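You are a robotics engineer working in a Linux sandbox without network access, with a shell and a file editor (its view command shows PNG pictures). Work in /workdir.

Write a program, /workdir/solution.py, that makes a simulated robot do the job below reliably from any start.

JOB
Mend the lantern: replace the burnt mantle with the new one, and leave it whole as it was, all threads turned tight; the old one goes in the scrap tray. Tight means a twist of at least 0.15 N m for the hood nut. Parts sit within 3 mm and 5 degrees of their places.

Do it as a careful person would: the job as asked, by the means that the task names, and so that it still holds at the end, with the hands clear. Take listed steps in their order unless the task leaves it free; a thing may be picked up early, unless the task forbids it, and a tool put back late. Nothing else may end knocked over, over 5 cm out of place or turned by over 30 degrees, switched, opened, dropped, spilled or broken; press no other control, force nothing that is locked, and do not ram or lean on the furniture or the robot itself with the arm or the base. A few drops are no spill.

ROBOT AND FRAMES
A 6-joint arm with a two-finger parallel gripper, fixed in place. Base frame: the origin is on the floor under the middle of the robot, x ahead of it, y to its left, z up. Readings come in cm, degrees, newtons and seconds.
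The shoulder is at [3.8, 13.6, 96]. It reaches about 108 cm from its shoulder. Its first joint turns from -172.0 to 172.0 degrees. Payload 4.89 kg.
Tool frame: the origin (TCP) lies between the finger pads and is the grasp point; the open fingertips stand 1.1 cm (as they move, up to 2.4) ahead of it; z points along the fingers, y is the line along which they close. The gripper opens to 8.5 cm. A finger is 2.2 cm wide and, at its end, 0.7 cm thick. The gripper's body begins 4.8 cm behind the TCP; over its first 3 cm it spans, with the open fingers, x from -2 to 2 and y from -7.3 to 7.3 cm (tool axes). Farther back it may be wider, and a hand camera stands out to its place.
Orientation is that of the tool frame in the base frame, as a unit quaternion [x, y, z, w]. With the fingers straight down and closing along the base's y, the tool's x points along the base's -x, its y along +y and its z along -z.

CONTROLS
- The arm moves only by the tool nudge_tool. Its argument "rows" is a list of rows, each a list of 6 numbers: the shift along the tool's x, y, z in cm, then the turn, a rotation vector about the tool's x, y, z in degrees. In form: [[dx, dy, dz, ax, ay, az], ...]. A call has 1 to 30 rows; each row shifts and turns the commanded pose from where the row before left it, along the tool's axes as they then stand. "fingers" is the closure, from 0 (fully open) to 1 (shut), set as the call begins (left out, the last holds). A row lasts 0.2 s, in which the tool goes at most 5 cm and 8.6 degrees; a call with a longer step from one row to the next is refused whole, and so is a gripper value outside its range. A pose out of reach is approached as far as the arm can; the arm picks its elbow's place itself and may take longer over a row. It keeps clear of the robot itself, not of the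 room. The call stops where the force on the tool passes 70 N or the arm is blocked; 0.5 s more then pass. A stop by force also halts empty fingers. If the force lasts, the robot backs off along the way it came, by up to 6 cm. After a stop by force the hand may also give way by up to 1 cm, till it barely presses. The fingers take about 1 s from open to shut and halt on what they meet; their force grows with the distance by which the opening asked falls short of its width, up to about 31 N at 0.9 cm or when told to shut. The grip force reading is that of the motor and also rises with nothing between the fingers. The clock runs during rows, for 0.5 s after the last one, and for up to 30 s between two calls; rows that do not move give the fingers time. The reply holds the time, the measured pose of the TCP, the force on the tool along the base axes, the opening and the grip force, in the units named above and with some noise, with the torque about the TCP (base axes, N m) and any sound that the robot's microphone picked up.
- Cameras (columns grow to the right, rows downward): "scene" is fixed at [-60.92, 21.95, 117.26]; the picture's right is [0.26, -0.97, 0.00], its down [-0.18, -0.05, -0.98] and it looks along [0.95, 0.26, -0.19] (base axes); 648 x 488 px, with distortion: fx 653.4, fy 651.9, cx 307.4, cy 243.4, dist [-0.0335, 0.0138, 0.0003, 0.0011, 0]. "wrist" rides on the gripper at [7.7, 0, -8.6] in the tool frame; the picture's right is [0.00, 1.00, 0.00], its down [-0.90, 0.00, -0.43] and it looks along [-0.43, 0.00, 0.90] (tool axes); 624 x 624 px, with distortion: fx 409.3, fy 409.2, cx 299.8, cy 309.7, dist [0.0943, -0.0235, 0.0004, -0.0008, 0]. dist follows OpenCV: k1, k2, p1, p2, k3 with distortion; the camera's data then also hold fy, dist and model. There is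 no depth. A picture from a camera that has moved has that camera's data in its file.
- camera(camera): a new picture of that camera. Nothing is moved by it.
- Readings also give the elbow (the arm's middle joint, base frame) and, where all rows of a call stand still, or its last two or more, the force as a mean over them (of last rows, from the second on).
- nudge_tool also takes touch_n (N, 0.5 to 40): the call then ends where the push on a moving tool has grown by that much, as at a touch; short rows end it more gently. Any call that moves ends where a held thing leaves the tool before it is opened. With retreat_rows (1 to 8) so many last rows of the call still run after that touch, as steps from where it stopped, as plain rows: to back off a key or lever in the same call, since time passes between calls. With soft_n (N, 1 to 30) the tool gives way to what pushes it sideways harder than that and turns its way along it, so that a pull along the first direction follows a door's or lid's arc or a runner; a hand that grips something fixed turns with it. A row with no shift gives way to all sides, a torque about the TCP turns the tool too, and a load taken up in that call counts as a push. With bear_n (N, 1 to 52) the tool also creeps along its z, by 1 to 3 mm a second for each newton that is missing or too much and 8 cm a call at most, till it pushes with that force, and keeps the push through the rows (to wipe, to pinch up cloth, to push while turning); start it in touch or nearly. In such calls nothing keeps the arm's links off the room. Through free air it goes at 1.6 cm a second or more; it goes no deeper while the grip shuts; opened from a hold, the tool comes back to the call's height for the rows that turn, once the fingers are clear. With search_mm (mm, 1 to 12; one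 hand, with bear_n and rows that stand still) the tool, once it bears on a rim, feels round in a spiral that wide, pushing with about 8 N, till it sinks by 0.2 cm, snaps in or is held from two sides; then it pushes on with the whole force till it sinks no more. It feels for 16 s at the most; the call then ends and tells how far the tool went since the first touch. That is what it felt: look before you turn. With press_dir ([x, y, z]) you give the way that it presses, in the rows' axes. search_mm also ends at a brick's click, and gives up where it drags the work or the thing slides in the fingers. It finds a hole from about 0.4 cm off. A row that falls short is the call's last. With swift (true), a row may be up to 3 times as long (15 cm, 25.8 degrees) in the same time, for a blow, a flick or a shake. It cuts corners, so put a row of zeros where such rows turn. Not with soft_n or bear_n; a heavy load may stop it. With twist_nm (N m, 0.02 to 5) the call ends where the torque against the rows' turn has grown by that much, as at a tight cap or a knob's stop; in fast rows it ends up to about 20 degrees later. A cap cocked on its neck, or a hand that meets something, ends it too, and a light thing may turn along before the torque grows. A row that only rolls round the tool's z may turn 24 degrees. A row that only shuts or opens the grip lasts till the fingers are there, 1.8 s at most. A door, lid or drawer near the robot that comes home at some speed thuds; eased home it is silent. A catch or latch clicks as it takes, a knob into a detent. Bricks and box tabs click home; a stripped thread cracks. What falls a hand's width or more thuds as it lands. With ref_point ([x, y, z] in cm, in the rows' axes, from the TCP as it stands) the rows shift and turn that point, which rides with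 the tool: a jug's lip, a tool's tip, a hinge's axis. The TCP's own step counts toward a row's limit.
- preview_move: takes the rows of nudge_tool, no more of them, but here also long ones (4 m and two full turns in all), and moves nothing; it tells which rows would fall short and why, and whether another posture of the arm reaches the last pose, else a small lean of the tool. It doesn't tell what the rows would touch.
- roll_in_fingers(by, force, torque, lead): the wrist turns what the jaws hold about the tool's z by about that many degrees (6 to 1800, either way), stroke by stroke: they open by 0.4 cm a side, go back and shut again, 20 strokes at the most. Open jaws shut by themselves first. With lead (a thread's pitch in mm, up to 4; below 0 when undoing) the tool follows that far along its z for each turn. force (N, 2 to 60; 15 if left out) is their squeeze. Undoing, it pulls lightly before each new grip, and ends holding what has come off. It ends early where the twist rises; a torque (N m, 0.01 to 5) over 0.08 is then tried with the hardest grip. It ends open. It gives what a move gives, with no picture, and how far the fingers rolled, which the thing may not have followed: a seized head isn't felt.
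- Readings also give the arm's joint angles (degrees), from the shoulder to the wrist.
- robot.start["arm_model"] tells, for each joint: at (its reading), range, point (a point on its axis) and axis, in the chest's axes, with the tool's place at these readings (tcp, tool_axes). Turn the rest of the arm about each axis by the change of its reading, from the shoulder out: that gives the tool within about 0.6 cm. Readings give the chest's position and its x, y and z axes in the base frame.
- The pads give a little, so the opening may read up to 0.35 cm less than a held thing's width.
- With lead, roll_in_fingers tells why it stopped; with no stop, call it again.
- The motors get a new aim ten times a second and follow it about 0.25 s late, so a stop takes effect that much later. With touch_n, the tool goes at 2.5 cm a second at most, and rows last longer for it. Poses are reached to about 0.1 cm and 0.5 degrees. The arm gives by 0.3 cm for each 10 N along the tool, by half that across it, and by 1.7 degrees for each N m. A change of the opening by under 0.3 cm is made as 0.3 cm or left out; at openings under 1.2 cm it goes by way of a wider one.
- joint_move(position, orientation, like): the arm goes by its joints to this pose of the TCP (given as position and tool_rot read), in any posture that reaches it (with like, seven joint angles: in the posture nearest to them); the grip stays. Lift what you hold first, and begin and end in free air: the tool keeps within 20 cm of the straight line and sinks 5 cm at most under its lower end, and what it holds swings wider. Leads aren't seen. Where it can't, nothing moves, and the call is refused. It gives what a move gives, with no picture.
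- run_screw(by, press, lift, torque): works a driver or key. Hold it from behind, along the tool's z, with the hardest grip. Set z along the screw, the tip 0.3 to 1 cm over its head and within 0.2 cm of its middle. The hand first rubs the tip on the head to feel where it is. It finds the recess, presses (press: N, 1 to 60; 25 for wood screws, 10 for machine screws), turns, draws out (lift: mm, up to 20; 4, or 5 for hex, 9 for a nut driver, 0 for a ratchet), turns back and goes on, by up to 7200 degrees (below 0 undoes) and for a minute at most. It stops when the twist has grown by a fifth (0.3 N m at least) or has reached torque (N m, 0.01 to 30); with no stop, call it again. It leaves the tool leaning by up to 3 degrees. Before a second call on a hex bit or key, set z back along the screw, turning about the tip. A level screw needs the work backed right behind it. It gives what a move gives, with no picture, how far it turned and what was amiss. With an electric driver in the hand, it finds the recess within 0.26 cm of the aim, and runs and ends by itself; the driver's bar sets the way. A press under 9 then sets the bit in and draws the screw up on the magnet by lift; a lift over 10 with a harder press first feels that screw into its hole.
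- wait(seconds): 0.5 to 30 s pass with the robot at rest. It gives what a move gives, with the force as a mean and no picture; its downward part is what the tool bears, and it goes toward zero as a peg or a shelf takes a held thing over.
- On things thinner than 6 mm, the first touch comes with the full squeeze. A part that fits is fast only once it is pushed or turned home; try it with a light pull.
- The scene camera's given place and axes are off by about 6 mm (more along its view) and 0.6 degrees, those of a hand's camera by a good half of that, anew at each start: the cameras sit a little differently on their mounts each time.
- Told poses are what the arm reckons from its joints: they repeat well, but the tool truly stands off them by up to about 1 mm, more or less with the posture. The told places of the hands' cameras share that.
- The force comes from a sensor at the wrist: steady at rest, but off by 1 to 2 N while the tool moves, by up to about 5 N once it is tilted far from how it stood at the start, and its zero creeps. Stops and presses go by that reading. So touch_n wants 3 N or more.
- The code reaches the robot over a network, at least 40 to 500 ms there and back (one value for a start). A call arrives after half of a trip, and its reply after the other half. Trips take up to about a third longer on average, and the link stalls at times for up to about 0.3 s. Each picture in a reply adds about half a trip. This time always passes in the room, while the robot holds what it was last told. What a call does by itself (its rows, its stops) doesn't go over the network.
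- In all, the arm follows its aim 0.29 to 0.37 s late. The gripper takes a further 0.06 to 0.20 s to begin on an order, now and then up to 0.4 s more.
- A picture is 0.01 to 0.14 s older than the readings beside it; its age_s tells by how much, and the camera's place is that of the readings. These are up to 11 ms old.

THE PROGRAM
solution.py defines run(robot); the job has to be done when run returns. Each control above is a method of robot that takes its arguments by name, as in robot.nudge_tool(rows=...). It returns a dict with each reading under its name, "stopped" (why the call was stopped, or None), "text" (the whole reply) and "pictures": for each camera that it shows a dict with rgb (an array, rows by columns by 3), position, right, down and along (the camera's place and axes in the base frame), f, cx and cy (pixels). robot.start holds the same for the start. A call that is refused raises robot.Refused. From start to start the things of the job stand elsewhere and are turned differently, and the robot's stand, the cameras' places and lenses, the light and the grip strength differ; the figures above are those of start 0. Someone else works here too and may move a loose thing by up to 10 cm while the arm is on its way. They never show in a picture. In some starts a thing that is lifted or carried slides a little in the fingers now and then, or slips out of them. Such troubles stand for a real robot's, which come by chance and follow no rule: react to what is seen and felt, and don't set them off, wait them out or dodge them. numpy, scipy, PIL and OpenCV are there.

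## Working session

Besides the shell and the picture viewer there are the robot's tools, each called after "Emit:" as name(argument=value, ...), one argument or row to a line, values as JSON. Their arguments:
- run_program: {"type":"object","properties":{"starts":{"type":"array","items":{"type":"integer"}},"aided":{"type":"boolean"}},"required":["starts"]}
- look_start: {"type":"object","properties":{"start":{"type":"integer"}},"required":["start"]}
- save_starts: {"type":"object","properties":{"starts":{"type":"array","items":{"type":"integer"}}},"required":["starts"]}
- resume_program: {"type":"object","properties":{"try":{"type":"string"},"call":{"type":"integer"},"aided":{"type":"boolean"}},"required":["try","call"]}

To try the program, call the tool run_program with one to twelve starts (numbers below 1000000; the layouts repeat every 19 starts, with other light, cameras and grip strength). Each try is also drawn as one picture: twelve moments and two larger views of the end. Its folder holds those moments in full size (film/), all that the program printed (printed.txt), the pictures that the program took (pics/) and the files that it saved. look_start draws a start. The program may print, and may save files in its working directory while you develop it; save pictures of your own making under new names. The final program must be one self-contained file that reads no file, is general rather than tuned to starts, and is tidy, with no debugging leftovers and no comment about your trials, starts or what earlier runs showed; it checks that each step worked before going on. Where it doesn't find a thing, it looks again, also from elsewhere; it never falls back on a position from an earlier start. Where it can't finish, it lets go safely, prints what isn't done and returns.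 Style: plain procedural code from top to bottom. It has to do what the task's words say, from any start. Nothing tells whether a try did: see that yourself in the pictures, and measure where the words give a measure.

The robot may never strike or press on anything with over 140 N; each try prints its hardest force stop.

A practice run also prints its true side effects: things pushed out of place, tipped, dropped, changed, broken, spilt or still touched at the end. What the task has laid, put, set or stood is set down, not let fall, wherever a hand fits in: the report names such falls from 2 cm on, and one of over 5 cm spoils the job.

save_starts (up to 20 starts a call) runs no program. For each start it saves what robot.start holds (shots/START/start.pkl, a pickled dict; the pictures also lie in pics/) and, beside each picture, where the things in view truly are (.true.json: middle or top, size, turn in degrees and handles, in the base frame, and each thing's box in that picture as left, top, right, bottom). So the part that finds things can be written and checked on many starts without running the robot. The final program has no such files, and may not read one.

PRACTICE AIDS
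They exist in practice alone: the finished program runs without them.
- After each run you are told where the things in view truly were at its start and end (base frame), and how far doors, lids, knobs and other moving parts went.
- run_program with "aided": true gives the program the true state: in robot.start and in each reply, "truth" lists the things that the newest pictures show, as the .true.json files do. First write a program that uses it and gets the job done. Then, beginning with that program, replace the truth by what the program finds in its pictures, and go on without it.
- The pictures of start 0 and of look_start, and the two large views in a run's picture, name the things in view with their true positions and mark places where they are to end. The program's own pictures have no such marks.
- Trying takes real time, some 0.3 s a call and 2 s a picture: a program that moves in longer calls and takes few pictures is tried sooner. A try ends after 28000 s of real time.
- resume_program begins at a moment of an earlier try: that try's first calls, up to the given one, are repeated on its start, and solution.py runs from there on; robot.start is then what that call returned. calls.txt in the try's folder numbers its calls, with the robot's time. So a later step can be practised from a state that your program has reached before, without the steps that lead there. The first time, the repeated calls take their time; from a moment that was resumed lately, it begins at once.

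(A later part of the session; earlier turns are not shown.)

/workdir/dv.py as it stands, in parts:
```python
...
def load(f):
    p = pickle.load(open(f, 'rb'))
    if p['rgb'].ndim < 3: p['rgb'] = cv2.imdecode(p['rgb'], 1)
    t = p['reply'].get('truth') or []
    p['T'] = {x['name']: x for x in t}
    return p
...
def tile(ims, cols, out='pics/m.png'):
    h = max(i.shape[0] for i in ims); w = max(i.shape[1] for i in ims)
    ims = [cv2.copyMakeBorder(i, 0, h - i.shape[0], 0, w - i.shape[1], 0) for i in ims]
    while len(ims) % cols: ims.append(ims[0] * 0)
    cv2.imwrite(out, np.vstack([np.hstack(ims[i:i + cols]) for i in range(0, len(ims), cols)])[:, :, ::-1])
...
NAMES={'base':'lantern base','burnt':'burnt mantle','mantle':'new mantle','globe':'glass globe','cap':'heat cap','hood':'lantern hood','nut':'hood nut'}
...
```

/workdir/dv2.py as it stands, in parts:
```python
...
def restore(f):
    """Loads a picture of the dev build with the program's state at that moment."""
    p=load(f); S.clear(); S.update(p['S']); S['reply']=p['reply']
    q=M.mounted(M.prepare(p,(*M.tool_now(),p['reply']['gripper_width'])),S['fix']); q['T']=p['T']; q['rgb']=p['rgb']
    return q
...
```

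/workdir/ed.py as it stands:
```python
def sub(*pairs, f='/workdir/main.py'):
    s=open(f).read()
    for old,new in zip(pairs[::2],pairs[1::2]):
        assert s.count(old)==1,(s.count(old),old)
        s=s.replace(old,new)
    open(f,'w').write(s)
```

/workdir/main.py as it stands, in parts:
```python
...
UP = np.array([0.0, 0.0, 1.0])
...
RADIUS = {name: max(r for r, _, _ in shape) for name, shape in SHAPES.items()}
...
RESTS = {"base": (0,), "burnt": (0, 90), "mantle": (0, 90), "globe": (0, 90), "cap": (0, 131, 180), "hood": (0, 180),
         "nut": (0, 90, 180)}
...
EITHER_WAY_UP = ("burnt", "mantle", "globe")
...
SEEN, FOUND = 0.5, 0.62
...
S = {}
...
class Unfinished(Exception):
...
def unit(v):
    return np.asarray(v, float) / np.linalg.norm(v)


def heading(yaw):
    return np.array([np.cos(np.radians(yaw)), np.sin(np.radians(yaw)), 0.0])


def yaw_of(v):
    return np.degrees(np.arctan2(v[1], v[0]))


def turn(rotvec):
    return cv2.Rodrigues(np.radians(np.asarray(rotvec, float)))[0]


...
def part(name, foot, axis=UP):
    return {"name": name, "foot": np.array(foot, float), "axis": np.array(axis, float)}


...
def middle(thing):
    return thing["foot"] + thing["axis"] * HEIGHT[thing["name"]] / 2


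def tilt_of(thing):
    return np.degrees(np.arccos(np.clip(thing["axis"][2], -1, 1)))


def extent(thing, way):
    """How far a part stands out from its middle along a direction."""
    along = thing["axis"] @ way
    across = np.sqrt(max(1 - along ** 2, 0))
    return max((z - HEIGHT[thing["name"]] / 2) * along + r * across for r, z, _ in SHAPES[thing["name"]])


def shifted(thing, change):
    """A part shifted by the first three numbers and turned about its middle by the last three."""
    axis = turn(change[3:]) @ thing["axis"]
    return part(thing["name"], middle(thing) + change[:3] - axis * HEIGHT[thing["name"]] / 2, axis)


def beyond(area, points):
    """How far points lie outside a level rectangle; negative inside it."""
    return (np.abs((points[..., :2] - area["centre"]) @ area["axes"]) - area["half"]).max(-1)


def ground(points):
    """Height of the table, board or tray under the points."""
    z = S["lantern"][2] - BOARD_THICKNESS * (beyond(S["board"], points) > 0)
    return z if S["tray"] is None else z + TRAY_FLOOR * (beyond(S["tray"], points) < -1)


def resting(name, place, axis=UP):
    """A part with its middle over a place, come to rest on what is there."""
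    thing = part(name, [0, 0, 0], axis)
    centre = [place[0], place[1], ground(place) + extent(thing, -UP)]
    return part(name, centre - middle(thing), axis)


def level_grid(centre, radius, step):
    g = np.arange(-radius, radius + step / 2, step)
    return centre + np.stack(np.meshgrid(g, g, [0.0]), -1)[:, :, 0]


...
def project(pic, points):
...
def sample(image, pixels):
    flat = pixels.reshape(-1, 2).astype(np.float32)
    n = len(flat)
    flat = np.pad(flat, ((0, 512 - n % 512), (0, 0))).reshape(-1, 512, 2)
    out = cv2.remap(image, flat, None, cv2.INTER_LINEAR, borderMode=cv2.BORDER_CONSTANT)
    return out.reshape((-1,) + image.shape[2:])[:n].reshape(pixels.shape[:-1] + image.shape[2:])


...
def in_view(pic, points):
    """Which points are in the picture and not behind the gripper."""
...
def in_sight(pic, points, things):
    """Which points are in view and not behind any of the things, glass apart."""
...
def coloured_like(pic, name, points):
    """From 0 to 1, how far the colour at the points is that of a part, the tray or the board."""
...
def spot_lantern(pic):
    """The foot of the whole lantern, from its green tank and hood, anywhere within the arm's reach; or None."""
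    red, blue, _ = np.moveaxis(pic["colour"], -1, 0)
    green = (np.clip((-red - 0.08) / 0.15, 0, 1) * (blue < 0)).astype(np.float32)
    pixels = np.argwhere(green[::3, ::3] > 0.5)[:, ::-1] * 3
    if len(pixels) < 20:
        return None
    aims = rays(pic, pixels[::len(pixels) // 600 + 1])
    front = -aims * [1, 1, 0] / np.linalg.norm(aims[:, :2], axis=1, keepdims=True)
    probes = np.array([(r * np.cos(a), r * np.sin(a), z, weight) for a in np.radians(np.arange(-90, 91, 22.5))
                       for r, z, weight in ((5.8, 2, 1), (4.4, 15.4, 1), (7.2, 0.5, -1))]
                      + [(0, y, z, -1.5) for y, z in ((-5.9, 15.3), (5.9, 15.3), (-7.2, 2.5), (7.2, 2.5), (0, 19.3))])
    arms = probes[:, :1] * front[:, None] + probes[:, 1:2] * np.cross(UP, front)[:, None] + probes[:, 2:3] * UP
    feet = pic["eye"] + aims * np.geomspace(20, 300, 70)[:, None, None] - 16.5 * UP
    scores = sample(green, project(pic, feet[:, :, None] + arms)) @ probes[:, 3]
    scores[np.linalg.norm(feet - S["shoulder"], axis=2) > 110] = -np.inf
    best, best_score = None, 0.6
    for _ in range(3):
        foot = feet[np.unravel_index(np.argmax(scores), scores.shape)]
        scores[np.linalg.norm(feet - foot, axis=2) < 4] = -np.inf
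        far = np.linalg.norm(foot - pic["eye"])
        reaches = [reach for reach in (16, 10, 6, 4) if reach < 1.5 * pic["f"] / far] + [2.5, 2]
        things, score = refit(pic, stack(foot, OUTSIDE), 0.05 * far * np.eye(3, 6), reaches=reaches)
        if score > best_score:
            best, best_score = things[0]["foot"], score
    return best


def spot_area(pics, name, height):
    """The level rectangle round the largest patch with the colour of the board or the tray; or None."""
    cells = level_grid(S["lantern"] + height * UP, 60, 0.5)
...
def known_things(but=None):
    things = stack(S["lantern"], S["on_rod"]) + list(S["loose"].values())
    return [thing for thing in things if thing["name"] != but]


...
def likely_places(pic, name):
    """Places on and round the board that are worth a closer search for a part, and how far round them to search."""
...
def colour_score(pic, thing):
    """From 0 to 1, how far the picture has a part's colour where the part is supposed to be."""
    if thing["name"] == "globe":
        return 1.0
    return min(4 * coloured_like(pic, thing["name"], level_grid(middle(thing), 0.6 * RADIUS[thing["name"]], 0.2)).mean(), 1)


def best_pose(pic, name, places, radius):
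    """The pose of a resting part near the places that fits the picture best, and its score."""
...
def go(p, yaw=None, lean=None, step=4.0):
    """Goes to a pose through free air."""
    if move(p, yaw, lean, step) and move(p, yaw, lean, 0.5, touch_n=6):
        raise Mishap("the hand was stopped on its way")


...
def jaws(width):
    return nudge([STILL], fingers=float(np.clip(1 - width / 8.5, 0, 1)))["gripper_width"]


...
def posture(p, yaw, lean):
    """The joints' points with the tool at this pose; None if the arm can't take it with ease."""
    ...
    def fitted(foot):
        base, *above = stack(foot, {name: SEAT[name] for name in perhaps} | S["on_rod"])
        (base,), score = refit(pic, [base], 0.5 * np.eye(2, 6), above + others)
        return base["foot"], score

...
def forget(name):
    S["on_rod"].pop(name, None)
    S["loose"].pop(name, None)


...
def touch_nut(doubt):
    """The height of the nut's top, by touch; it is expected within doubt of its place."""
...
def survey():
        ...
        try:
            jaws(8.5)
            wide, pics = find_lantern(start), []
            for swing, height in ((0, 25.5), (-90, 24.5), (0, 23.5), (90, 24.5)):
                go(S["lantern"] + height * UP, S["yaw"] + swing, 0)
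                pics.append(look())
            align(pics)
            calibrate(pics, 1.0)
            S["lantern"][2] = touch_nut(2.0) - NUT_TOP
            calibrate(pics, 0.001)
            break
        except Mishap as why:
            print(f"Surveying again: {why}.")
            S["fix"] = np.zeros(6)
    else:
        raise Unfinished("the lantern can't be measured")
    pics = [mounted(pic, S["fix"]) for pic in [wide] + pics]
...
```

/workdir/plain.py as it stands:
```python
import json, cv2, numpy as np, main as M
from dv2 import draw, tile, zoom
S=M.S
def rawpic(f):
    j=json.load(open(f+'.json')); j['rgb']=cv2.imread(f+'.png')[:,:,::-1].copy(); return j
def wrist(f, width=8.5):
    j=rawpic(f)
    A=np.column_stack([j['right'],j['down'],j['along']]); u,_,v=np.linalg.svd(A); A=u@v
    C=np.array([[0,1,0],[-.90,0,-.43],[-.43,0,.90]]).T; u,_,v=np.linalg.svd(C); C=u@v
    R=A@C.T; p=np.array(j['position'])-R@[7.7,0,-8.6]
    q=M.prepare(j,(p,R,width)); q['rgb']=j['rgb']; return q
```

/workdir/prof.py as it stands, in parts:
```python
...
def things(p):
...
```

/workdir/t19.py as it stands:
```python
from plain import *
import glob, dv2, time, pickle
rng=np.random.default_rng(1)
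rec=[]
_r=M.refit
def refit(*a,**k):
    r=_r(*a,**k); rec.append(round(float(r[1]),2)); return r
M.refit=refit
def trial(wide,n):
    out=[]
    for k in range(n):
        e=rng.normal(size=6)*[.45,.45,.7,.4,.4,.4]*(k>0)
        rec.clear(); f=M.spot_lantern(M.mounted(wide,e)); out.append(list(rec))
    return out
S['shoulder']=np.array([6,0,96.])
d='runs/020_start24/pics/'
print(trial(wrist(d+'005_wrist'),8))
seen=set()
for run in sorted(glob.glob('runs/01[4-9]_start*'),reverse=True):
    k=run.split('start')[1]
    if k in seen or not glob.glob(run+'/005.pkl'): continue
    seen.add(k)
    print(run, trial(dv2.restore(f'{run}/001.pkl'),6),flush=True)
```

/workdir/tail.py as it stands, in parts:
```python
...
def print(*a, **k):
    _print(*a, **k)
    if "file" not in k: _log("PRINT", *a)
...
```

```bash
cd /workdir && python3 - <<'E'
from ed import sub
sub('''    best, best_score = None, 0.6
    for _ in range(3):
        foot = feet[np.unravel_index(np.argmax(scores), scores.shape)]
        scores[np.linalg.norm(feet - foot, axis=2) < 4] = -np.inf
        far = np.linalg.norm(foot - pic["eye"])
''','''    best, best_score = None, FOUND
    for _ in range(10):
        foot = feet[np.unravel_index(np.argmax(scores), scores.shape)]
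        far = np.linalg.norm(foot - pic["eye"])
        scores[np.linalg.norm(feet - foot, axis=2) < 0.04 * far] = -np.inf
''','''        if score > best_score:
            best, best_score = things[0]["foot"], score
    return best

''','''        if score > best_score:
            best, best_score = things[0]["foot"], score
        if score > 0.8:
            break
    return best

''','touch_nut(2.0)','touch_nut(3.0)')
E
OMP_NUM_THREADS=1 python3 t19.py; cat t3.py | head -30
```

```text
[[0.93], [0.9], [0.5, 0.89], [0.83], [0.93], [0.5, 0.76, 0.52, 0.26, 0.74, 0.34, 0.23, 0.43, 0.32, 0.28], [0.9], [0.92]]
runs/019_start13 [[0.89], [0.89], [0.89], [0.88], [0.88], [0.87]]
runs/019_start12 [[0.49, 0.89], [0.48, 0.88], [0.9], [0.47, 0.89], [0.5, 0.88], [0.9]]
runs/019_start11 [[0.83], [0.83], [0.84], [0.82], [0.83], [0.83]]
runs/018_start9 [[0.9], [0.84], [0.89], [0.91], [0.78, 0.78, 0.78, 0.27, 0.27, 0.26, 0.38, 0.45, 0.22, 0.39], [0.89]]
runs/018_start7 [[0.89], [0.87], [0.86], [0.89], [0.89], [0.88]]
runs/018_start10 [[0.91], [0.87], [0.88], [0.91], [0.91], [0.79, 0.79, 0.78, 0.2, 0.79, 0.32, 0.22, 0.4, 0.25, 0.16]]
runs/017_start5 [[0.9], [0.85], [0.9], [0.89], [0.9], [0.81]]
runs/017_start2 [[0.84], [0.82], [0.78, 0.78, 0.78, 0.19, 0.21, 0.22, 0.2, 0.48, 0.38, 0.31], [0.81], [0.83], [0.82]]
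runs/017_start1 [[0.85], [0.85], [0.82], [0.85], [0.83], [0.8, 0.8]]
runs/016_start8 [[0.88], [0.83], [0.84], [0.79, 0.78, 0.79, 0.22, 0.79, 0.34, 0.29, 0.4, 0.23, 0.22], [0.69, 0.7, 0.69, 0.69, 0.2, 0.22, 0.24, 0.33, 0.43, 0.23], [0.88]]
runs/016_start6 [[0.87], [0.89], [0.87], [0.88], [0.88], [0.79, 0.79, 0.8, 0.22, 0.2, 0.37, 0.38, 0.22, 0.26, 0.28]]
runs/016_start4 [[0.89], [0.89], [0.85], [0.9], [0.89], [0.9]]
runs/015_start3 [[0.89], [0.84], [0.9], [0.71, 0.48, 0.7, 0.46, 0.47, 0.3, 0.21, 0.24, 0.16, 0.25], [0.86], [0.88]]
runs/015_start0 [[0.88], [0.87], [0.86], [0.83], [0.89], [0.87]]
from dv2 import *
import json
S['shoulder']=np.array([4,5,96.])
best={}
o=M.refit
def rf(*a,**k):
    r=o(*a,**k); best.setdefault('s',[]).append(round(float(r[1]),2)); return r
M.refit=rf
for i in range(19):
    t={x['name']:x for x in json.load(open(f'shots/{i}/pics/000_scene.true.json'))['things']}
    s=pickle.load(open(f'shots/{i}/start.pkl','rb'))
    L=np.array(t['hood nut']['centre']); L[2]=73.5
    best.clear(); f=M.spot_lantern(M.prepare(s['pictures']['scene']))
    print(i,None if f is None else (f-L).round(1),best['s'],end=' | ' if i%2<1 else '\n')
print()
for run in sorted(glob.glob('runs/01[23]_*')):
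    p=getpic(f'{run}/001_over.pkl'); L=np.array(load(f'{run}/003_cal.pkl')['T']['hood nut']['centre']); L[2]=73.5
    best.clear(); f=M.spot_lantern(p); print(None if f is None else (f-L).round(1),max(best['s']),end=' | ')
```

```bash
cd /workdir && python3 - <<'E'
from ed import sub
sub('''    start = S["p"]
    for _ in range(3):
        try:
            jaws(8.5)''','''    start = S["p"]
    for aside in (0, 20, -20):
        try:
            jaws(8.5)''','''go(S["lantern"] + height * UP, S["yaw"] + swing, 0)''','''go(S["lantern"] + height * UP, S["yaw"] + aside + swing, 0)''')
E
OMP_NUM_THREADS=1 python3 t3.py
```

```text
0 [ 3.1 -1.2  1.1] [0.77, 0.77, 0.77, 0.34, 0.45, 0.44, 0.39, 0.32, 0.26, 0.26] | 1 [ 0.6  1.3 -0.5] [0.81]
2 [ 2.3  3.6 -0.1] [0.8, 0.79, 0.33, 0.45, 0.42, 0.4, 0.37, 0.42, 0.42, 0.25] | 3 [ 1.3  0.3 -1.3] [0.78, 0.78, 0.78, 0.53, 0.38, 0.19, 0.21, 0.22, 0.21, 0.31]
4 [ 2.8  0.7 -0.3] [0.78, 0.78, 0.34, 0.42, 0.39, 0.35, 0.35, 0.36, 0.33, 0.4] | 5 [ 2.   0.6 -1.2] [0.8]
6 [-0.4  1.  -0.5] [0.79, 0.79, 0.79, 0.79, 0.26, 0.29, 0.27, 0.27, 0.28, 0.24] | 7 [ 1.7  0.3 -1.2] [0.79, 0.79, 0.79, 0.35, 0.4, 0.26, 0.24, 0.28, 0.26, 0.29]
8 [-1.1  2.4 -0.9] [0.78, 0.8, 0.78, 0.82] | 9 [ 3.7 -0.9 -1.3] [0.82]
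10 [ 2.6  1.3 -0.5] [0.75, 0.53, 0.75, 0.35, 0.35, 0.45, 0.26, 0.24, 0.38, 0.24] | 11 [ 1.2  1.1 -0.3] [0.81]
12 [ 2.1  0.3 -1.5] [0.84] | 13 [ 3.  -0.3 -1.1] [0.82]
14 [1.4 0.6 0.9] [0.8, 0.52, 0.8, 0.8, 0.47, 0.3, 0.38, 0.25, 0.23, 0.21] | 15 [ 0.8  1.5 -0.3] [0.9]
16 [ 1.   0.9 -1.7] [0.82] | 17 [ 2.4  0.6 -1.6] [0.78, 0.79, 0.41, 0.43, 0.47, 0.42, 0.4, 0.46, 0.32, 0.35]
18 [2.4 0.8 0.5] [0.86] | 
[-0.  -0.2  0. ] 0.88 | [ 0.1  0.1 -0.4] 0.89 | [ 0.2 -0.2 -0.3] 0.9 | [ 0.4 -0.3 -0.2] 0.87 | [-0.6 -0.1  0.4] 0.89 | [ 0.1 -0.1  0.5] 0.93 | [-0.2  0.3 -0. ] 0.9 | [ 0.4 -0.1 -0.3] 0.91 | [ 0.3  0.7 -0.2] 0.87 | [ 0.  -0.2  0.1] 0.92 | [ 0.3  0.2 -1.3] 0.9 | [-0.1  0.3 -0.1] 0.9 | [-0.4  0.1  0.3] 0.92 | [ 0.2 -0.3  0.1] 0.88 | 
```

```bash
cd /workdir && awk '$1>=500 && $1<=930' runs/019_start11/log.txt | grep -v "refit" | cut -c1-190
```

```text
 504.8 look 48 measure<pick [17.89, 45.97, 82.14] [126.0, 33.0]
 509.0 look 49 measure<pick [17.94, 45.89, 76.15] [126.0, 33.0]
 513.0   held mantle [2.1, -0.05, 0.07] [-0.84, 0.02, 0.54] 3.0 ('err', [0.01, -0.2, 0.08], 'tilt', 90, 90)
 515.8 place [-24.0, -6.0, 0.0] 12.3
 527.6   stop stopped in row 13: the arm was blocked (hand on something ou   [19.8, 52.8, 82.49] [2.2, -1.4, 1.2] -0.26 2.92
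 527.6 PRINT 528 s: starting over with the new mantle: it doesn't come to rest where it should.
 529.9 place [2.0, -12.0, 0.0] -2.7
 541.5   stop stopped in row 13: the force on the tool changed by as much    [46.16, 46.4, 76.68] [2.3, -1.8, 2.5] -0.23 2.92
 544.8 look 50 measure<set_down [46.15, 46.4, 85.9] [-3.0, -55.0]
 544.8 hold [87.3, 33.0, 2.9, -0.22]
 554.6 look 51 measure<pick [45.14, 45.71, 82.91] [87.0, 33.0]
 559.1 look 52 measure<pick [45.16, 45.49, 76.87] [87.0, 33.0]
 564.8   held mantle [-1.37, 0.07, -0.68] [0.52, -0.03, 0.85] 2.95 ('err', [0.07, -0.11, 0.05], 'tilt', 178, 0)
 567.7 place [2.0, -12.0, 0.0] -17.7
 582.2   stop stopped in row 14: the force on the tool changed by as much    [45.93, 46.11, 75.97] [1.9, -1.6, 2.6] -0.19 2.95
 585.4 look 53 measure<set_down [45.89, 46.08, 84.42] [-18.0, -57.0]
 585.4 hold [-17.33, -57.0, 2.9, 0.0]
 591.8 look 54 measure<pick [45.84, 46.01, 82.14] [-17.0, -57.0]
 596.2 look 55 measure<pick [45.9, 45.97, 75.86] [-17.0, -57.0]
 600.2   held mantle [-1.44, -0.01, -0.7] [0.52, 0.0, 0.85] 3.0 ('err', [-0.02, 0.01, 0.1], 'tilt', 92, 90)
 603.0 place [-2.0, 12.0, 0.0] -2.7
 617.1   stop stopped in row 15: the force on the tool changed by as much    [40.01, 70.43, 76.76] [-0.6, -0.5, 0.9] 0.06 2.95
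 620.5 look 56 measure<set_down [40.07, 70.49, 86.25] [-3.0, 33.0]
 620.5 hold [12.3, 33.0, 2.9, -0.21]
 627.1 look 57 measure<pick [39.93, 70.07, 82.85] [12.0, 33.0]
 631.5 look 58 measure<pick [39.88, 70.18, 76.83] [12.0, 33.0]
 637.2   held mantle [-1.45, 0.01, -0.69] [0.52, -0.0, 0.85] 2.88 ('err', [0.05, 0.03, 0.04], 'tilt', 178, 0)
 640.1 place [2.0, -12.0, 0.0] -17.7
 653.6   stop stopped in row 15: the force on the tool changed by as much    [45.83, 46.12, 75.81] [2.0, -1.6, 3.0] -0.18 2.85
 656.8 look 59 measure<set_down [45.95, 46.21, 84.44] [-18.0, -57.0]
 656.8 hold [162.36, 33.0, 2.9, 0.0]
 668.8 look 60 measure<pick [45.62, 45.75, 82.18] [162.0, 33.0]
 673.2 look 61 measure<pick [45.7, 45.72, 76.15] [162.0, 33.0]
 677.4   held mantle [2.02, 0.03, 0.02] [-0.82, -0.01, 0.57] 3.0 ('err', [0.31, -0.02, 0.1], 'tilt', 92, 90)
 680.3 place [2.0, -12.0, 0.0] 192.3
 693.9   stop stopped in row 12: the force on the tool changed by as much    [43.76, 46.13, 76.83] [-0.9, -0.8, 0.7] 0.06 3.0
 697.4 look 62 measure<set_down [43.79, 46.26, 85.87] [192.0, -57.0]
 697.4 hold [-2.7, 33.0, 2.9, -0.22]
 710.4 look 63 measure<pick [44.04, 46.43, 82.89] [-3.0, 33.0]
 714.8 look 64 measure<pick [43.97, 46.46, 76.83] [-3.0, 33.0]
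 718.8   held mantle [-1.42, -0.05, -0.69] [0.53, 0.02, 0.85] 2.88 ('err', [-0.08, 0.09, 0.04], 'tilt', 178, 0)
 721.7 place [2.0, -12.0, 0.0] -17.7
 735.4   stop stopped in row 16: the force on the tool changed by as much    [45.75, 46.15, 75.79] [1.8, -2.0, 3.3] -0.22 2.85
 738.4 look 65 measure<set_down [45.9, 46.14, 84.38] [-18.0, -57.0]
 738.4 hold [-17.53, -57.0, 2.9, 0.0]
 744.8 look 66 measure<pick [46.1, 46.58, 82.2] [-18.0, -57.0]
 749.2 look 67 measure<pick [46.15, 46.55, 75.94] [-18.0, -57.0]
 754.2   held mantle [-1.4, -0.01, -0.66] [0.53, 0.0, 0.85] 3.0 ('err', [-0.02, 0.0, 0.09], 'tilt', 91, 90)
 757.1 place [-2.0, 12.0, 0.0] -2.7
 770.9   stop stopped in row 15: the force on the tool changed by as much    [40.11, 70.46, 76.84] [-0.4, -0.5, 0.5] 0.05 3.0
 774.3 look 68 measure<set_down [40.09, 70.49, 86.23] [-3.0, 33.0]
 774.3 hold [12.3, 33.0, 2.9, -0.22]
 781.0 look 69 measure<pick [40.17, 70.25, 82.9] [12.0, 33.0]
 785.4 look 70 measure<pick [40.15, 70.24, 76.89] [12.0, 33.0]
 789.3   held mantle [-1.42, -0.0, -0.72] [0.53, -0.0, 0.85] 2.88 ('err', [0.09, 0.07, 0.03], 'tilt', 179, 0)
 792.2 place [2.0, -12.0, 0.0] -17.7
 806.1   stop stopped in row 16: the force on the tool changed by as much    [45.93, 46.11, 75.69] [1.9, -1.8, 3.4] -0.2 2.85
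 809.3 look 71 measure<set_down [45.82, 46.19, 84.33] [-18.0, -57.0]
 809.3 hold [-17.48, 33.0, 2.9, 0.0]
 818.1 look 72 measure<pick [44.51, 46.15, 82.08] [-17.0, 33.0]
 822.4 look 73 measure<pick [44.4, 46.1, 76.12] [-17.0, 33.0]
 828.1   held mantle [-1.93, -0.05, 2.57] [0.85, 0.03, -0.53] 3.0 ('err', [-0.17, -0.02, 0.09], 'tilt', 91, 90)
 831.0 place [2.0, -12.0, 0.0] -2.7
 844.9   stop stopped in row 13: the force on the tool changed by as much    [46.13, 46.38, 76.67] [2.4, -1.8, 2.5] -0.25 2.95
 848.2 look 74 measure<set_down [46.09, 46.32, 85.87] [-3.0, -57.0]
 848.2 hold [147.3, 33.0, 2.9, 0.0]
 859.2 look 75 measure<pick [45.56, 45.95, 82.87] [147.0, 33.0]
 863.7 look 76 measure<pick [45.7, 45.91, 76.85] [147.0, 33.0]
 869.4   held mantle [1.36, 0.02, 3.11] [-0.57, -0.01, -0.82] 2.92 ('err', [-0.04, -0.06, 0.05], 'tilt', 2, 180)
 873.8 look 77 put_on_rod<bring [43.37, 58.22, 97.69] [147.0, 33.0]
 873.8   held mantle [1.42, 0.01, 3.04] [-0.57, -0.01, -0.82] 2.92 ('err', [-0.06, 0.01, -0.08], 'tilt', 2, 180)
 886.2   stop stopped in row 19: the force on the tool changed by as much    [43.36, 58.29, 90.98] [0.3, -1.0, 1.4] -0.05 2.85
 887.5 look 78 put_on_rod<bring [43.4, 58.29, 91.29] [147.0, 33.0]
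 887.5   held mantle [1.42, 0.03, 2.98] [-0.57, -0.01, -0.82] 2.92 ('err', [-0.12, 0.05, -0.03], 'tilt', 2, 180)
 891.5   stop stopped in row 8: the force on the tool changed by as much a   [43.38, 58.35, 90.13] [0.4, -1.3, 1.9] -0.06 2.85
 892.8 look 79 put_on_rod<bring [43.41, 58.31, 90.5] [147.0, 33.0]
 892.8   held mantle [1.43, 0.03, 2.99] [-0.57, -0.01, -0.82] 2.92 ('err', [-0.11, 0.07, -0.04], 'tilt', 2, 180)
 897.3   stop stopped in row 3: the force on the tool changed by as much a   [43.43, 58.24, 90.3] [-3.1, -1.0, 1.0] -0.02 2.85
 898.6 look 80 put_on_rod<bring [43.46, 58.26, 90.69] [147.0, 33.0]
 898.6   held mantle [1.43, 0.02, 2.99] [-0.57, -0.01, -0.82] 2.92 ('err', [-0.05, 0.03, -0.05], 'tilt', 2, 180)
 908.2   stop stopped in row 8: the force on the tool changed by as much a   [43.29, 58.35, 84.93] [1.2, -1.8, 1.6] -0.06 2.85
 909.4 look 81 put_on_rod<bring [43.31, 58.35, 85.37] [148.0, 33.0]
 909.4   held mantle [1.43, 0.01, 3.03] [-0.57, -0.01, -0.82] 2.92 ('err', [-0.12, 0.04, -0.1], 'tilt', 2, 180)
 915.4   stop stopped in row 10: the force on the tool changed by as much    [43.42, 58.24, 84.52] [1.1, -0.8, 2.2] -0.03 2.85
 918.8 look 82 put_on_rod<bring [43.34, 58.25, 96.98] [147.0, 33.0]
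 918.8 PRINT 919 s: the new mantle is on the rod.
 918.8 === done ('mantle', 'rod')
 918.8 hold [57.3, 0.0, 5.8, 0.0]
 925.9 look 83 measure<pick [52.87, 68.51, 86.13] [57.0, 0.0]
 929.6 look 84 measure<pick [52.86, 68.49, 81.92] [57.0, 0.0]
```

```bash
cd /workdir && OMP_NUM_THREADS=1 python3 - <<'E'
from dv2 import *
p=restore('runs/019_start11/049.pkl')
print(S['lantern'],{k:M.middle(v) for k,v in S['loose'].items()},S['yaw'],S['shoulder'])
print(S['arm']['point'],S['arm']['axis'],S['arm']['at'],S['arm']['range'],S['arm']['tcp'])
for z in (82.49,76.7):
    print(M.posture(np.array([19.8,52.8,z]),12.3,-57))
print(M.posture(np.array([46.16,46.4,76.7]),-2.7,-57))
E
ls runs/019_start11/film; grep -n " 52[0-9]\.[0-9] s" runs/019_start11/calls.txt
```

```text
[42.93 58.44 73.46] {'nut': array([30.82, 64.47, 74.27]), 'hood': array([18.99, 66.4 , 75.15]), 'cap': array([28.94, 50.52, 74.61]), 'globe': array([52.89, 68.47, 77.47]), 'burnt': array([64.89, 53.23, 76.22]), 'mantle': array([17.61, 46.4 , 74.98])} 57.30413406530456 [ 5.99 -0.   96.  ]
[[ 6.    0.    0.  ]
 [ 3.95 13.65  0.  ]
 [ 3.95 13.65  0.  ]
 [ 5.49  0.63 42.5 ]
 [44.16  6.43 39.69]
 [42.28 18.99 39.69]
 [52.16 20.47 29.69]] [[ 0.    0.    1.  ]
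 [-0.15  0.99  0.  ]
 [ 0.    0.    0.  ]
 [-0.15  0.99  0.  ]
 [ 0.15 -0.99  0.  ]
 [-0.99 -0.15  0.  ]
 [-0.   -0.   -1.  ]] [ 8.53 -0.55  0.   94.66 94.08 90.01  8.52] [[-170.  170.]
 [ -95.  112.]
 [   0.    0.]
 [   2.  164.]
 [ -66.  273.]
 [-170.  170.]
 [-175.  175.]] [52.16 20.47 15.48]
[[  5.99  -0.    96.  ]
 [ -4.24   9.26  96.  ]
 [ -4.24   9.26  96.  ]
 [ 24.29  21.25 127.94]
 [ 44.86  43.97 103.49]
 [ 35.45  52.5  103.49]
 [ 31.44  55.33  90.24]]
[[  5.99  -0.    96.  ]
 [ -4.24   9.26  96.  ]
 [ -4.24   9.26  96.  ]
 [ 26.14  23.3  125.28]
 [ 44.85  43.96  97.72]
 [ 35.44  52.49  97.71]
 [ 31.43  55.33  84.46]]
[[  5.99  -0.    96.  ]
 [ -0.22  12.33  96.  ]
 [ -0.22  12.33  96.  ]
 [ 37.43  16.61 119.29]
 [ 66.78  31.4   97.92]
 [ 61.07  42.74  97.92]
 [ 58.03  45.82  84.46]]
00_0s.png
01_34s.png
02_82s.png
03_119s.png
04_169s.png
05_265s.png
06_370s.png
07_573s.png
08_669s.png
09_785s.png
10_970s.png
11_1122s.png
306:306 521.9 s nudge_tool
307:307 523.8 s nudge_tool
308:308 527.6 s nudge_tool
309:309 529.9 s nudge_tool
```

```bash
cd /workdir && grep -n "def align" main.py && python3 - <<'E'
from ed import sub
sub('''    balls = np.array(fingers + [(0, 0, -7, 2.5), (0, 0, -11, 4.2), (0, 0, -16, 4.5), (8.3, 0, -10, 3.2)])
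''','''    balls = np.array(fingers + [(8.3, 0, -10, 3.2), (0, 0, -7, 2.5), (0, 0, -11, 4.2), (0, 0, -16, 4.5),
                                (0, 0, -20, 5.0), (0, 0, -24, 6.0), (0, 0, -28, 5.5)])
''','''def resting(name, place, axis=UP):
    """A part with its middle over a place, come to rest on what is there."""
    thing = part(name, [0, 0, 0], axis)
    centre = [place[0], place[1], ground(place) + extent(thing, -UP)]
    return part(name, centre - middle(thing), axis)
''','''def resting(name, place, axis=UP):
    """A part with its middle over a place, tipped from this axis to the nearest way in which it can rest there."""
    axis = -axis if name in EITHER_WAY_UP and axis[2] < 0 else axis
    tilt = min(RESTS[name], key=lambda rest: abs(rest - tilt_of(part(name, [0, 0, 0], axis))))
    thing = part(name, [0, 0, 0], turn(tilt * heading(yaw_of(axis) + 90)) @ UP)
    centre = [place[0], place[1], ground(place) + extent(thing, -UP)]
    return part(name, centre - middle(thing), thing["axis"])
''','''    return thing, thing["foot"] - turned["foot"]
''','''    return thing, middle(thing) - middle(turned)
''')
E
cat > t20.py <<'E'
from dv2 import *
ims=[]
for f in ['runs/019_start13/044.pkl','runs/019_start13/046.pkl','runs/019_start11/099.pkl','runs/019_start11/103.pkl']:
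    p=restore(f)
    c=p['colour']-S['wood']
    b=np.clip((cv2.GaussianBlur(c[...,1],(0,0),2)+0.1)/0.6,0,1); r=np.clip((-cv2.GaussianBlur(c[...,0],(0,0),2)+0.1)/0.4,0,1)
    ims+= [cv2.resize(p['rgb'],None,fx=.75,fy=.75,interpolation=cv2.INTER_AREA), cv2.resize(cv2.applyColorMap((b*255).astype(np.uint8),cv2.COLORMAP_TURBO)[:,:,::-1],None,fx=.75,fy=.75)]
    print(f,S['wood'],p['T'].get('glass globe'))
tile(ims,4)
E
OMP_NUM_THREADS=1 python3 t20.py
```

```text
948:def align(pics):
runs/019_start13/044.pkl [ 0.19 -0.39  4.63] {'name': 'glass globe', 'centre': [11.3, 80.0, 76.3], 'size': [5.8, 5.8, 8.0], 'yaw': 142.0, 'tilt': 90, 'foot_top_z': [72.9, 79.8]}
runs/019_start13/046.pkl [ 0.19 -0.39  4.63] {'name': 'glass globe', 'centre': [11.3, 80.0, 76.3], 'size': [5.8, 5.8, 8.0], 'yaw': 142.0, 'tilt': 90, 'foot_top_z': [72.9, 79.8]}
runs/019_start11/099.pkl [ 0.24 -0.38  4.86] {'name': 'glass globe', 'centre': [71.1, 80.4, 74.8], 'size': [5.8, 5.8, 8.0], 'yaw': 122.0, 'tilt': 90, 'foot_top_z': [71.4, 78.3]}
runs/019_start11/103.pkl [ 0.24 -0.38  4.86] {'name': 'glass globe', 'centre': [71.1, 80.4, 74.8], 'size': [5.8, 5.8, 8.0], 'yaw': 122.0, 'tilt': 90, 'foot_top_z': [71.4, 78.3]}
```

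View /workdir/pics/m.png

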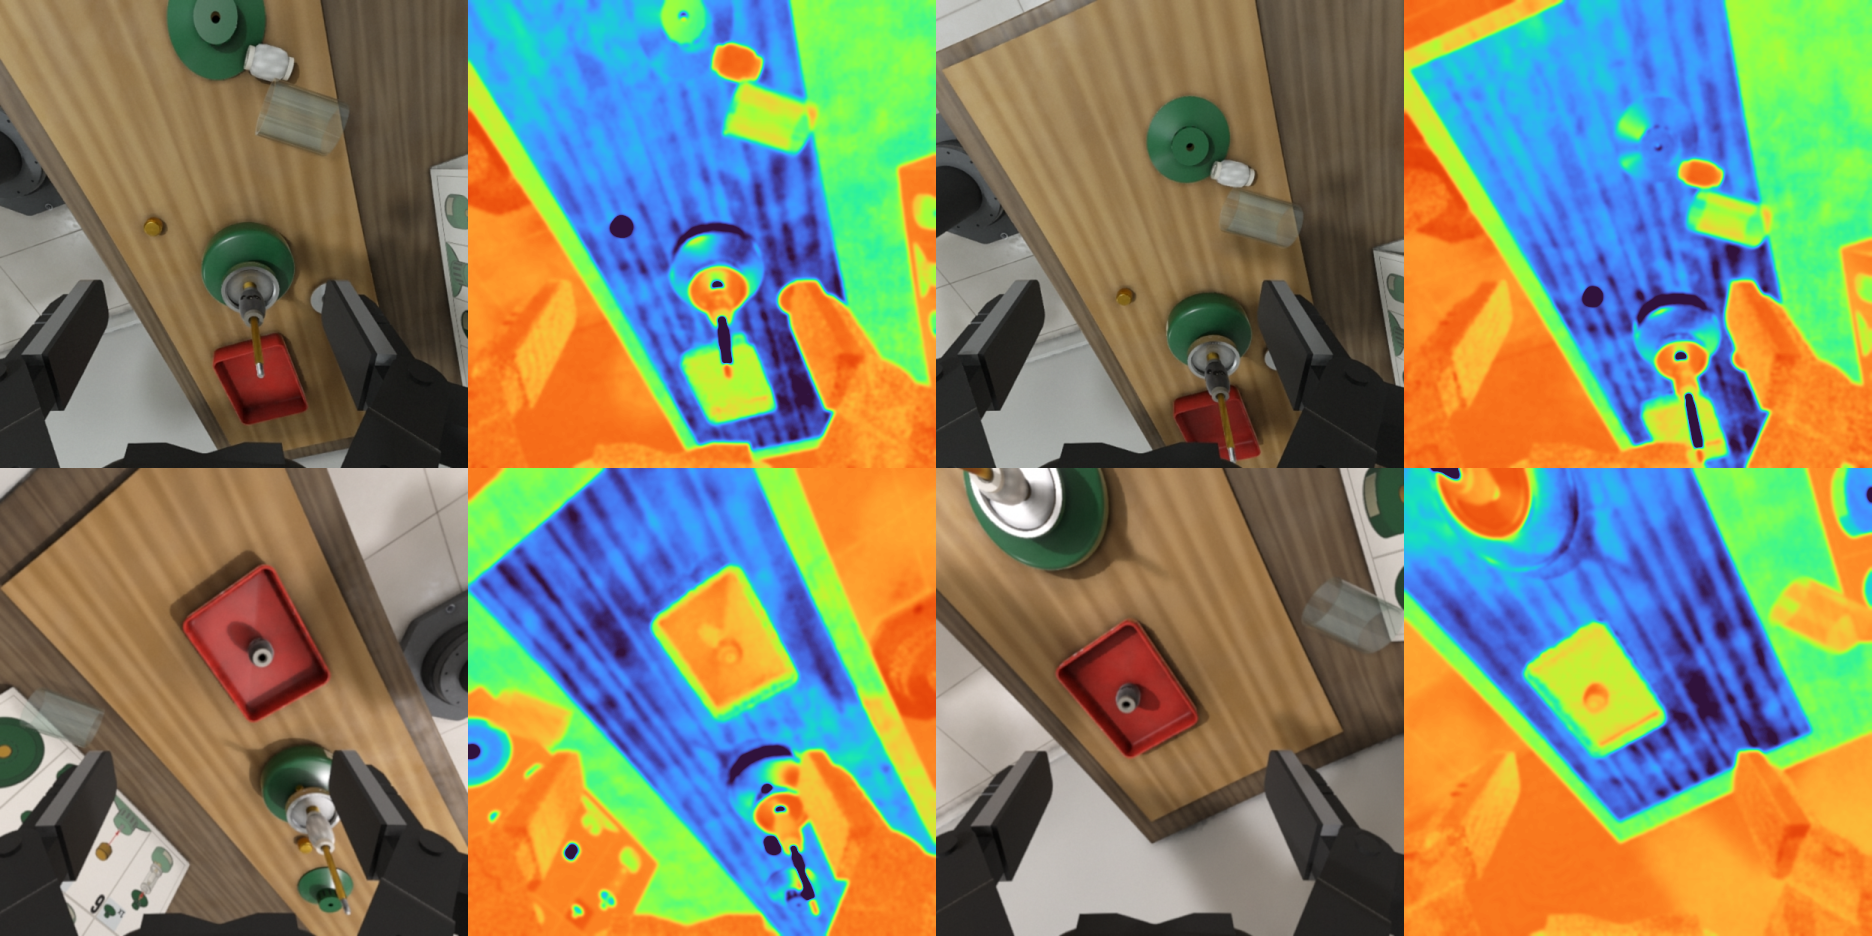

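```bash
cd /workdir && cat > t21.py <<'E'
from dv2 import *
import random
random.seed(0)
fs=[]
for run in sorted(glob.glob('runs/01[5-9]_start*')):
    c=[]
    for f in sorted(glob.glob(run+'/*.pkl')):
        p=pickle.load(open(f,'rb'))
        t=[x for x in p['reply']['truth'] if x['name']=='glass globe']
        if t and t[0]['centre'][2]<78 and p['reply']['position'][2]>96: c.append(f)
    fs+=random.sample(c,min(len(c),3))
fs+=['runs/019_start13/044.pkl','runs/019_start13/046.pkl','runs/019_start11/099.pkl','runs/019_start11/103.pkl']
good=[]
for f in fs:
    p=restore(f); t=p['T']['glass globe']; c=np.array(t['centre'])
    pts=M.level_grid(c,1.7,0.2).reshape(-1,3); pts=pts[M.in_sight(p,pts,M.known_things(but='globe'))]
    if len(pts)<250: continue
    col=M.sample(p['colour'],M.project(p,pts))-S['wood']
    tp=M.level_grid(S['lantern'],40,1.0).reshape(-1,3); b=M.beyond(S['board'],tp); back=(tp[:,:2]-S['board']['centre'])@S['board']['axes'][:,1]
    tp=tp[(b>1.2)&(b<2.2)&(back>0)&M.in_view(p,tp)]
    tc=M.sample(p['colour'],M.project(p,tp))-S['wood'] if len(tp)>5 else np.zeros((1,3))
    print(f[5:],t['tilt'],np.percentile(col[:,0],[10,50,90]),np.percentile(col[:,1],[10,50,90]),'table',np.percentile(tc[:,0],[10,50]),np.percentile(tc[:,1],[50,90]))
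    good.append(f)
pickle.dump(good,open('globes.pkl','wb'))
E
OMP_NUM_THREADS=1 python3 t21.py
```

```text
015_start0/038.pkl 0 [-0.14 -0.08 -0.07] [0.08 0.1  0.16] table [-0.07 -0.06] [0.15 0.18]
015_start0/056.pkl 0 [-0.14 -0.08 -0.07] [0.08 0.1  0.16] table [-0.07 -0.06] [0.15 0.17]
015_start3/024.pkl 0 [-0.01  0.01  0.02] [-0.01  0.01  0.04] table [-0.06 -0.04] [0.15 0.17]
016_start4/021.pkl 0 [-0.08 -0.01  0.01] [0.   0.04 0.13] table [-0.06 -0.04] [0.15 0.16]
016_start8/029.pkl 0 [-0.18 -0.17 -0.12] [0.14 0.21 0.23] table [-0.17 -0.06] [0.15 0.24]
016_start8/021.pkl 0 [-0.15 -0.1  -0.08] [0.09 0.13 0.19] table [-0.09 -0.05] [0.15 0.17]
016_start8/024.pkl 0 [-0.18 -0.17 -0.12] [0.14 0.21 0.23] table [-0.16 -0.06] [0.15 0.25]
019_start11/038.pkl 0 [-0.15 -0.1  -0.07] [0.07 0.12 0.18] table [-0.19 -0.12] [0.2  0.33]
019_start11/035.pkl 0 [-0.16 -0.11 -0.08] [0.1  0.16 0.22] table [-0.1  -0.05] [0.15 0.18]
019_start13/044.pkl 90 [-0.2  -0.19 -0.16] [0.2  0.23 0.26] table [-0.07 -0.05] [0.15 0.18]
019_start13/033.pkl 90 [-0.21 -0.19 -0.18] [0.21 0.24 0.27] table [-0.08 -0.06] [0.17 0.2 ]
019_start13/044.pkl 90 [-0.2  -0.19 -0.16] [0.2  0.23 0.26] table [-0.07 -0.05] [0.15 0.18]
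019_start13/046.pkl 90 [-0.2  -0.19 -0.15] [0.2  0.23 0.26] table [-0.07 -0.04] [0.15 0.19]
019_start11/099.pkl 90 [-0.25 -0.25 -0.23] [0.31 0.32 0.32] table [-0.08 -0.06] [0.17 0.19]
019_start11/103.pkl 90 [-0.25 -0.24 -0.22] [0.3  0.32 0.32] table [-0.07 -0.05] [0.16 0.18]
```

```bash
cd /workdir && python3 - <<'E'
from ed import sub
sub('''            "cap": grey, "mantle": grey & (light > -0.05), "burnt": grey & (light < 0.05)}[name]''',
'''            "globe": (blue > 0.06) & (red < -0.02 - 0.5 * blue) & (red > -0.33),
            "cap": grey, "mantle": grey & (light > -0.05), "burnt": grey & (light < 0.05)}[name]''',
'''    if name == "globe":
        return cells[::28, ::28][allowed[::28, ::28]], 3.7
''','',
'''    if thing["name"] == "globe":
        return 1.0
    return min(4 * coloured_like(pic, thing["name"], level_grid(middle(thing), 0.6 * RADIUS[thing["name"]], 0.2)).mean(), 1)
''','''    name = thing["name"]
    if name == "globe" and tilt_of(thing) < 10:
        return 1.0
    return min(4 * coloured_like(pic, name, level_grid(middle(thing), 0.6 * RADIUS[name], 0.2)).mean(), 1)
''')
E
cat > t22.py <<'E'
from dv2 import *
import sys
def test(f,name):
    p=restore(f); t=p['T'].get(NAMES[name]); M.forget(name); t0=time.time()
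    pl,r=M.likely_places(p,name)
    th,sc=M.best_pose(p,name,pl,r)
    print(f[5:],name,'true tilt',t and t['tilt'],'places',[np.linalg.norm((x-t['centre'])[:2]).round(1).item() for x in pl] if t else len(pl),'->',round(float(sc),2),th and ((M.middle(th)-t['centre']) if t else M.middle(th)).round(1),th and round(M.tilt_of(th)),f'{time.time()-t0:.1f}s',flush=True)
    return p,th
if __name__=='__main__':
    for f in pickle.load(open('globes.pkl','rb')): test(f,'globe')
    for f in ['runs/019_start12/027.pkl','runs/019_start12/037.pkl']: test(f,'cap')
E
OMP_NUM_THREADS=1 python3 t22.py
```

```text
015_start0/038.pkl globe true tilt 0 places [0.3, 36.4, 36.1, 16.6] -> 0.66 [ 0.2  0.2 -0. ] 0 0.7s
015_start0/056.pkl globe true tilt 0 places [0.2, 36.6, 37.8, 40.8] -> 0.69 [ 0.2  0.2 -0. ] 0 0.7s
015_start3/024.pkl globe true tilt 0 places [42.1, 40.2, 41.2, 39.3] -> 0.56 [15.6 39.3 -2.6] 90 0.7s
016_start4/021.pkl globe true tilt 0 places [45.6, 52.9, 47.7, 50.2] -> 0.39 [46.9 20.9 -2.6] 90 0.7s
016_start8/029.pkl globe true tilt 0 places [30.0, 11.6, 1.1, 21.3] -> 0.6 [0.2 0.  0. ] 0 0.7s
016_start8/021.pkl globe true tilt 0 places [30.7, 22.9, 0.2, 19.1] -> 0.73 [0.2 0.2 0. ] 0 0.6s
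016_start8/024.pkl globe true tilt 0 places [30.4, 11.6, 21.1, 0.9] -> 0.63 [0.2 0.  0. ] 0 0.7s
019_start11/038.pkl globe true tilt 0 places [6.1, 19.3, 26.0, 1.5] -> 0.76 [-0.2  0.  -0. ] 0 0.7s
019_start11/035.pkl globe true tilt 0 places [19.6, 16.5, 1.4, 5.9] -> 0.74 [-0.1  0.1 -0. ] 0 0.8s
019_start13/044.pkl globe true tilt 90 places [0.7, 46.3, 32.9, 38.8] -> 0.78 [ 0.  -0.1  0.1] 90 0.7s
019_start13/033.pkl globe true tilt 90 places [39.0, 1.2, 43.7, 3.3] -> 0.79 [ 0.3 -0.3  0.1] 90 0.7s
019_start13/044.pkl globe true tilt 90 places [0.7, 46.3, 32.9, 38.8] -> 0.78 [ 0.  -0.1  0.1] 90 0.7s
019_start13/046.pkl globe true tilt 90 places [0.3, 38.3, 34.6, 34.3] -> 0.66 [-0.1  0.1  0.1] 90 0.8s
019_start11/099.pkl globe true tilt 90 places [50.7, 24.4, 48.4, 1.8] -> 0.72 [-0.1 -0.2  0.1] 90 0.8s
019_start11/103.pkl globe true tilt 90 places [3.5, 32.6, 42.7, 22.5] -> 0.52 [  0.5 -43.7   0.1] 90 0.8s
019_start12/027.pkl cap true tilt 13 places [0.2, 39.6, 32.8, 29.8] -> 0.56 [ 0.   0.  -0.6] 0 1.3s
019_start12/037.pkl cap true tilt 13 places [0.0, 30.5, 24.3, 38.8] -> 0.62 [ 0.   0.1 -0.6] 0 1.3s
```

```bash
cd /workdir && python3 - <<'E'
from ed import sub
sub('''def best_pose(pic, name, places, radius):
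''','''def fit_leaning(pic, thing):
    """Fits a part that leans on something, starting from the nearest pose in which it would rest alone."""
    found = []
    for lean in [np.zeros(3)] + [20 * heading(yaw) for yaw in range(0, 360, 60)]:
        guess = shifted(thing, np.r_[0, 0, 0, lean])
        guess["foot"] += unit(pic["eye"] - middle(thing)) * (extent(guess, -UP) - extent(thing, -UP))
        ways = np.diag([0.5, 0.5, 0.5, 10, 10, 10])
        (guess,), score = refit(pic, [guess], ways, known_things(but=thing["name"]))
        if middle(guess)[2] - extent(guess, -UP) > ground(middle(guess)) - 0.8:
            found.append((guess, score * colour_score(pic, guess)))
    return max(found, key=lambda fitted: fitted[1], default=(thing, 0))


def best_pose(pic, name, places, radius):
''','''                best, best_score = thing, score
    return best, best_score
''','''                best, best_score = thing, score
    if 0.3 < best_score < 0.8:
        thing, score = fit_leaning(pic, best)
        if score > max(best_score + 0.15, 0.7):
            return thing, score
    return best, best_score
''','while len(places) < 4 and','while len(places) < 6 and')
E
cat >> t22.py <<'E'
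    import random; random.seed(1)
    fs=[f for f in sorted(glob.glob('runs/019_start12/*.pkl'))[20:45]]
    for f in fs:
        t=load(f)['T'].get('heat cap')
        if t and t['tilt']>5: test(f,'cap')
E
OMP_NUM_THREADS=1 python3 t22.py
```

```text
015_start0/038.pkl globe true tilt 0 places [0.3, 36.4, 36.1, 16.6, 40.9, 4.1] -> 0.66 [ 0.2  0.2 -0. ] 0 1.2s
015_start0/056.pkl globe true tilt 0 places [0.2, 36.6, 37.8, 40.8, 16.6, 40.7] -> 0.69 [ 0.2  0.2 -0. ] 0 1.2s
015_start3/024.pkl globe true tilt 0 places [42.1, 40.2, 41.2, 39.3, 18.4] -> 0.56 [15.6 39.3 -2.6] 90 1.1s
016_start4/021.pkl globe true tilt 0 places [45.6, 52.9, 47.7, 50.2, 41.1, 36.8] -> 0.74 [-0.4 38.8 -2.6] 90 1.0s
016_start8/029.pkl globe true tilt 0 places [30.0, 11.6, 1.1, 21.3, 36.7, 7.8] -> 0.6 [0.2 0.  0. ] 0 1.2s
016_start8/021.pkl globe true tilt 0 places [30.7, 22.9, 0.2, 19.1, 7.8, 42.9] -> 0.73 [0.2 0.2 0. ] 0 1.1s
016_start8/024.pkl globe true tilt 0 places [30.4, 11.6, 21.1, 0.9, 36.7, 7.8] -> 0.63 [0.2 0.  0. ] 0 1.3s
019_start11/038.pkl globe true tilt 0 places [6.1, 19.3, 26.0, 1.5, 42.7, 45.0] -> 0.76 [-0.2  0.  -0. ] 0 1.2s
019_start11/035.pkl globe true tilt 0 places [19.6, 16.5, 1.4, 5.9, 17.1, 3.1] -> 0.74 [-0.1  0.1 -0. ] 0 1.3s
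019_start13/044.pkl globe true tilt 90 places [0.7, 46.3, 32.9, 38.8, 19.8, 43.0] -> 0.78 [ 0.  -0.1  0.1] 90 1.2s
019_start13/033.pkl globe true tilt 90 places [39.0, 1.2, 43.7, 3.3, 27.4, 38.9] -> 0.79 [ 0.3 -0.3  0.1] 90 1.2s
019_start13/044.pkl globe true tilt 90 places [0.7, 46.3, 32.9, 38.8, 19.8, 43.0] -> 0.78 [ 0.  -0.1  0.1] 90 1.2s
019_start13/046.pkl globe true tilt 90 places [0.3, 38.3, 34.6, 34.3, 18.9, 36.9] -> 0.66 [-0.1  0.1  0.1] 90 1.2s
019_start11/099.pkl globe true tilt 90 places [50.7, 24.4, 48.4, 1.8, 2.8, 4.0] -> 0.72 [-0.1 -0.2  0.1] 90 1.2s
019_start11/103.pkl globe true tilt 90 places [3.5, 32.6, 42.7, 22.5, 21.5, 2.0] -> 0.82 [-0.2  0.1  0.1] 90 0.9s
019_start12/027.pkl cap true tilt 13 places [0.2, 39.6, 32.8, 29.8, 29.1, 28.8] -> 0.77 [ 0.1 -0.1  0.6] 13 1.8s
019_start12/037.pkl cap true tilt 13 places [0.0, 30.5, 24.3, 38.8, 27.6, 28.8] -> 0.8 [ 0.1 -0.2  0.5] 13 1.8s
019_start12/021.pkl cap true tilt 13 places [0.4] -> 0.9 [-0. -0. -0.] 13 2.0s
019_start12/022.pkl cap true tilt 13 places [0.0, 31.8, 27.7, 27.8, 23.6, 44.5] -> 0.82 [ 0.  -0.2  0.3] 13 1.8s
019_start12/023.pkl cap true tilt 13 places [0.0, 30.6, 24.4, 29.3, 37.2, 28.1] -> 0.79 [ 0.  -0.2  0.5] 13 1.8s
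019_start12/024.pkl cap true tilt 13 places [0.4] -> 0.9 [ 0.  -0.  -0.1] 13 2.0s
019_start12/025.pkl cap true tilt 13 places [0.3, 55.3, 43.0, 37.7, 27.9, 32.8] -> 0.89 [ 0.1 -0.2  0.1] 13 1.8s
019_start12/027.pkl cap true tilt 13 places [0.2, 39.6, 32.8, 29.8, 29.1, 28.8] -> 0.77 [ 0.1 -0.1  0.6] 13 1.9s
019_start12/028.pkl cap true tilt 13 places [0.0, 29.4, 29.0, 35.0, 32.4, 32.3] -> 0.56 [ 0.9 -0.1  0.3] 131 1.9s
019_start12/029.pkl cap true tilt 13 places [0.0, 26.9, 40.6, 25.6, 41.6, 13.5] -> 0.86 [-0.2 -0.  -0.4] 12 1.8s
019_start12/030.pkl cap true tilt 13 places [0.3, 30.4, 28.5, 29.0, 24.3, 38.6] -> 0.8 [ 0.  -0.2  0.5] 13 1.8s
019_start12/031.pkl cap true tilt 13 places [0.4] -> 0.89 [ 0.  -0.  -0.1] 13 2.2s
019_start12/032.pkl cap true tilt 13 places [25.3, 53.7, 29.8, 54.9, 10.5, 45.9] -> 0.46 [46.9 22.6 -1.2] 131 1.9s
019_start12/033.pkl cap true tilt 13 places [0.3, 34.7, 29.6, 28.1, 35.8, 24.6] -> 1.0 [-0.1  0.1 -0.1] 13 1.8s
019_start12/034.pkl cap true tilt 13 places [0.0, 30.5, 28.1, 38.5, 29.3, 24.5] -> 0.8 [ 0.1 -0.2  0.4] 13 2.0s
019_start12/035.pkl cap true tilt 13 places [0.4] -> 0.9 [ 0.  -0.  -0.1] 13 2.2s
019_start12/036.pkl cap true tilt 13 places [0.0, 46.0, 46.2, 25.4, 31.1, 27.9] -> 0.85 [-0.1  0.   0.2] 12 1.9s
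019_start12/037.pkl cap true tilt 13 places [0.0, 30.5, 24.3, 38.8, 27.6, 28.8] -> 0.8 [ 0.1 -0.2  0.5] 13 2.0s
019_start12/038.pkl cap true tilt 13 places [0.4] -> 0.89 [ 0. -0. -0.] 13 2.2s
019_start12/039.pkl cap true tilt 13 places [59.2, 55.6, 32.0, 45.6, 28.3, 25.3] -> 0.38 [37.4 22.2 -1.2] 131 1.8s
```

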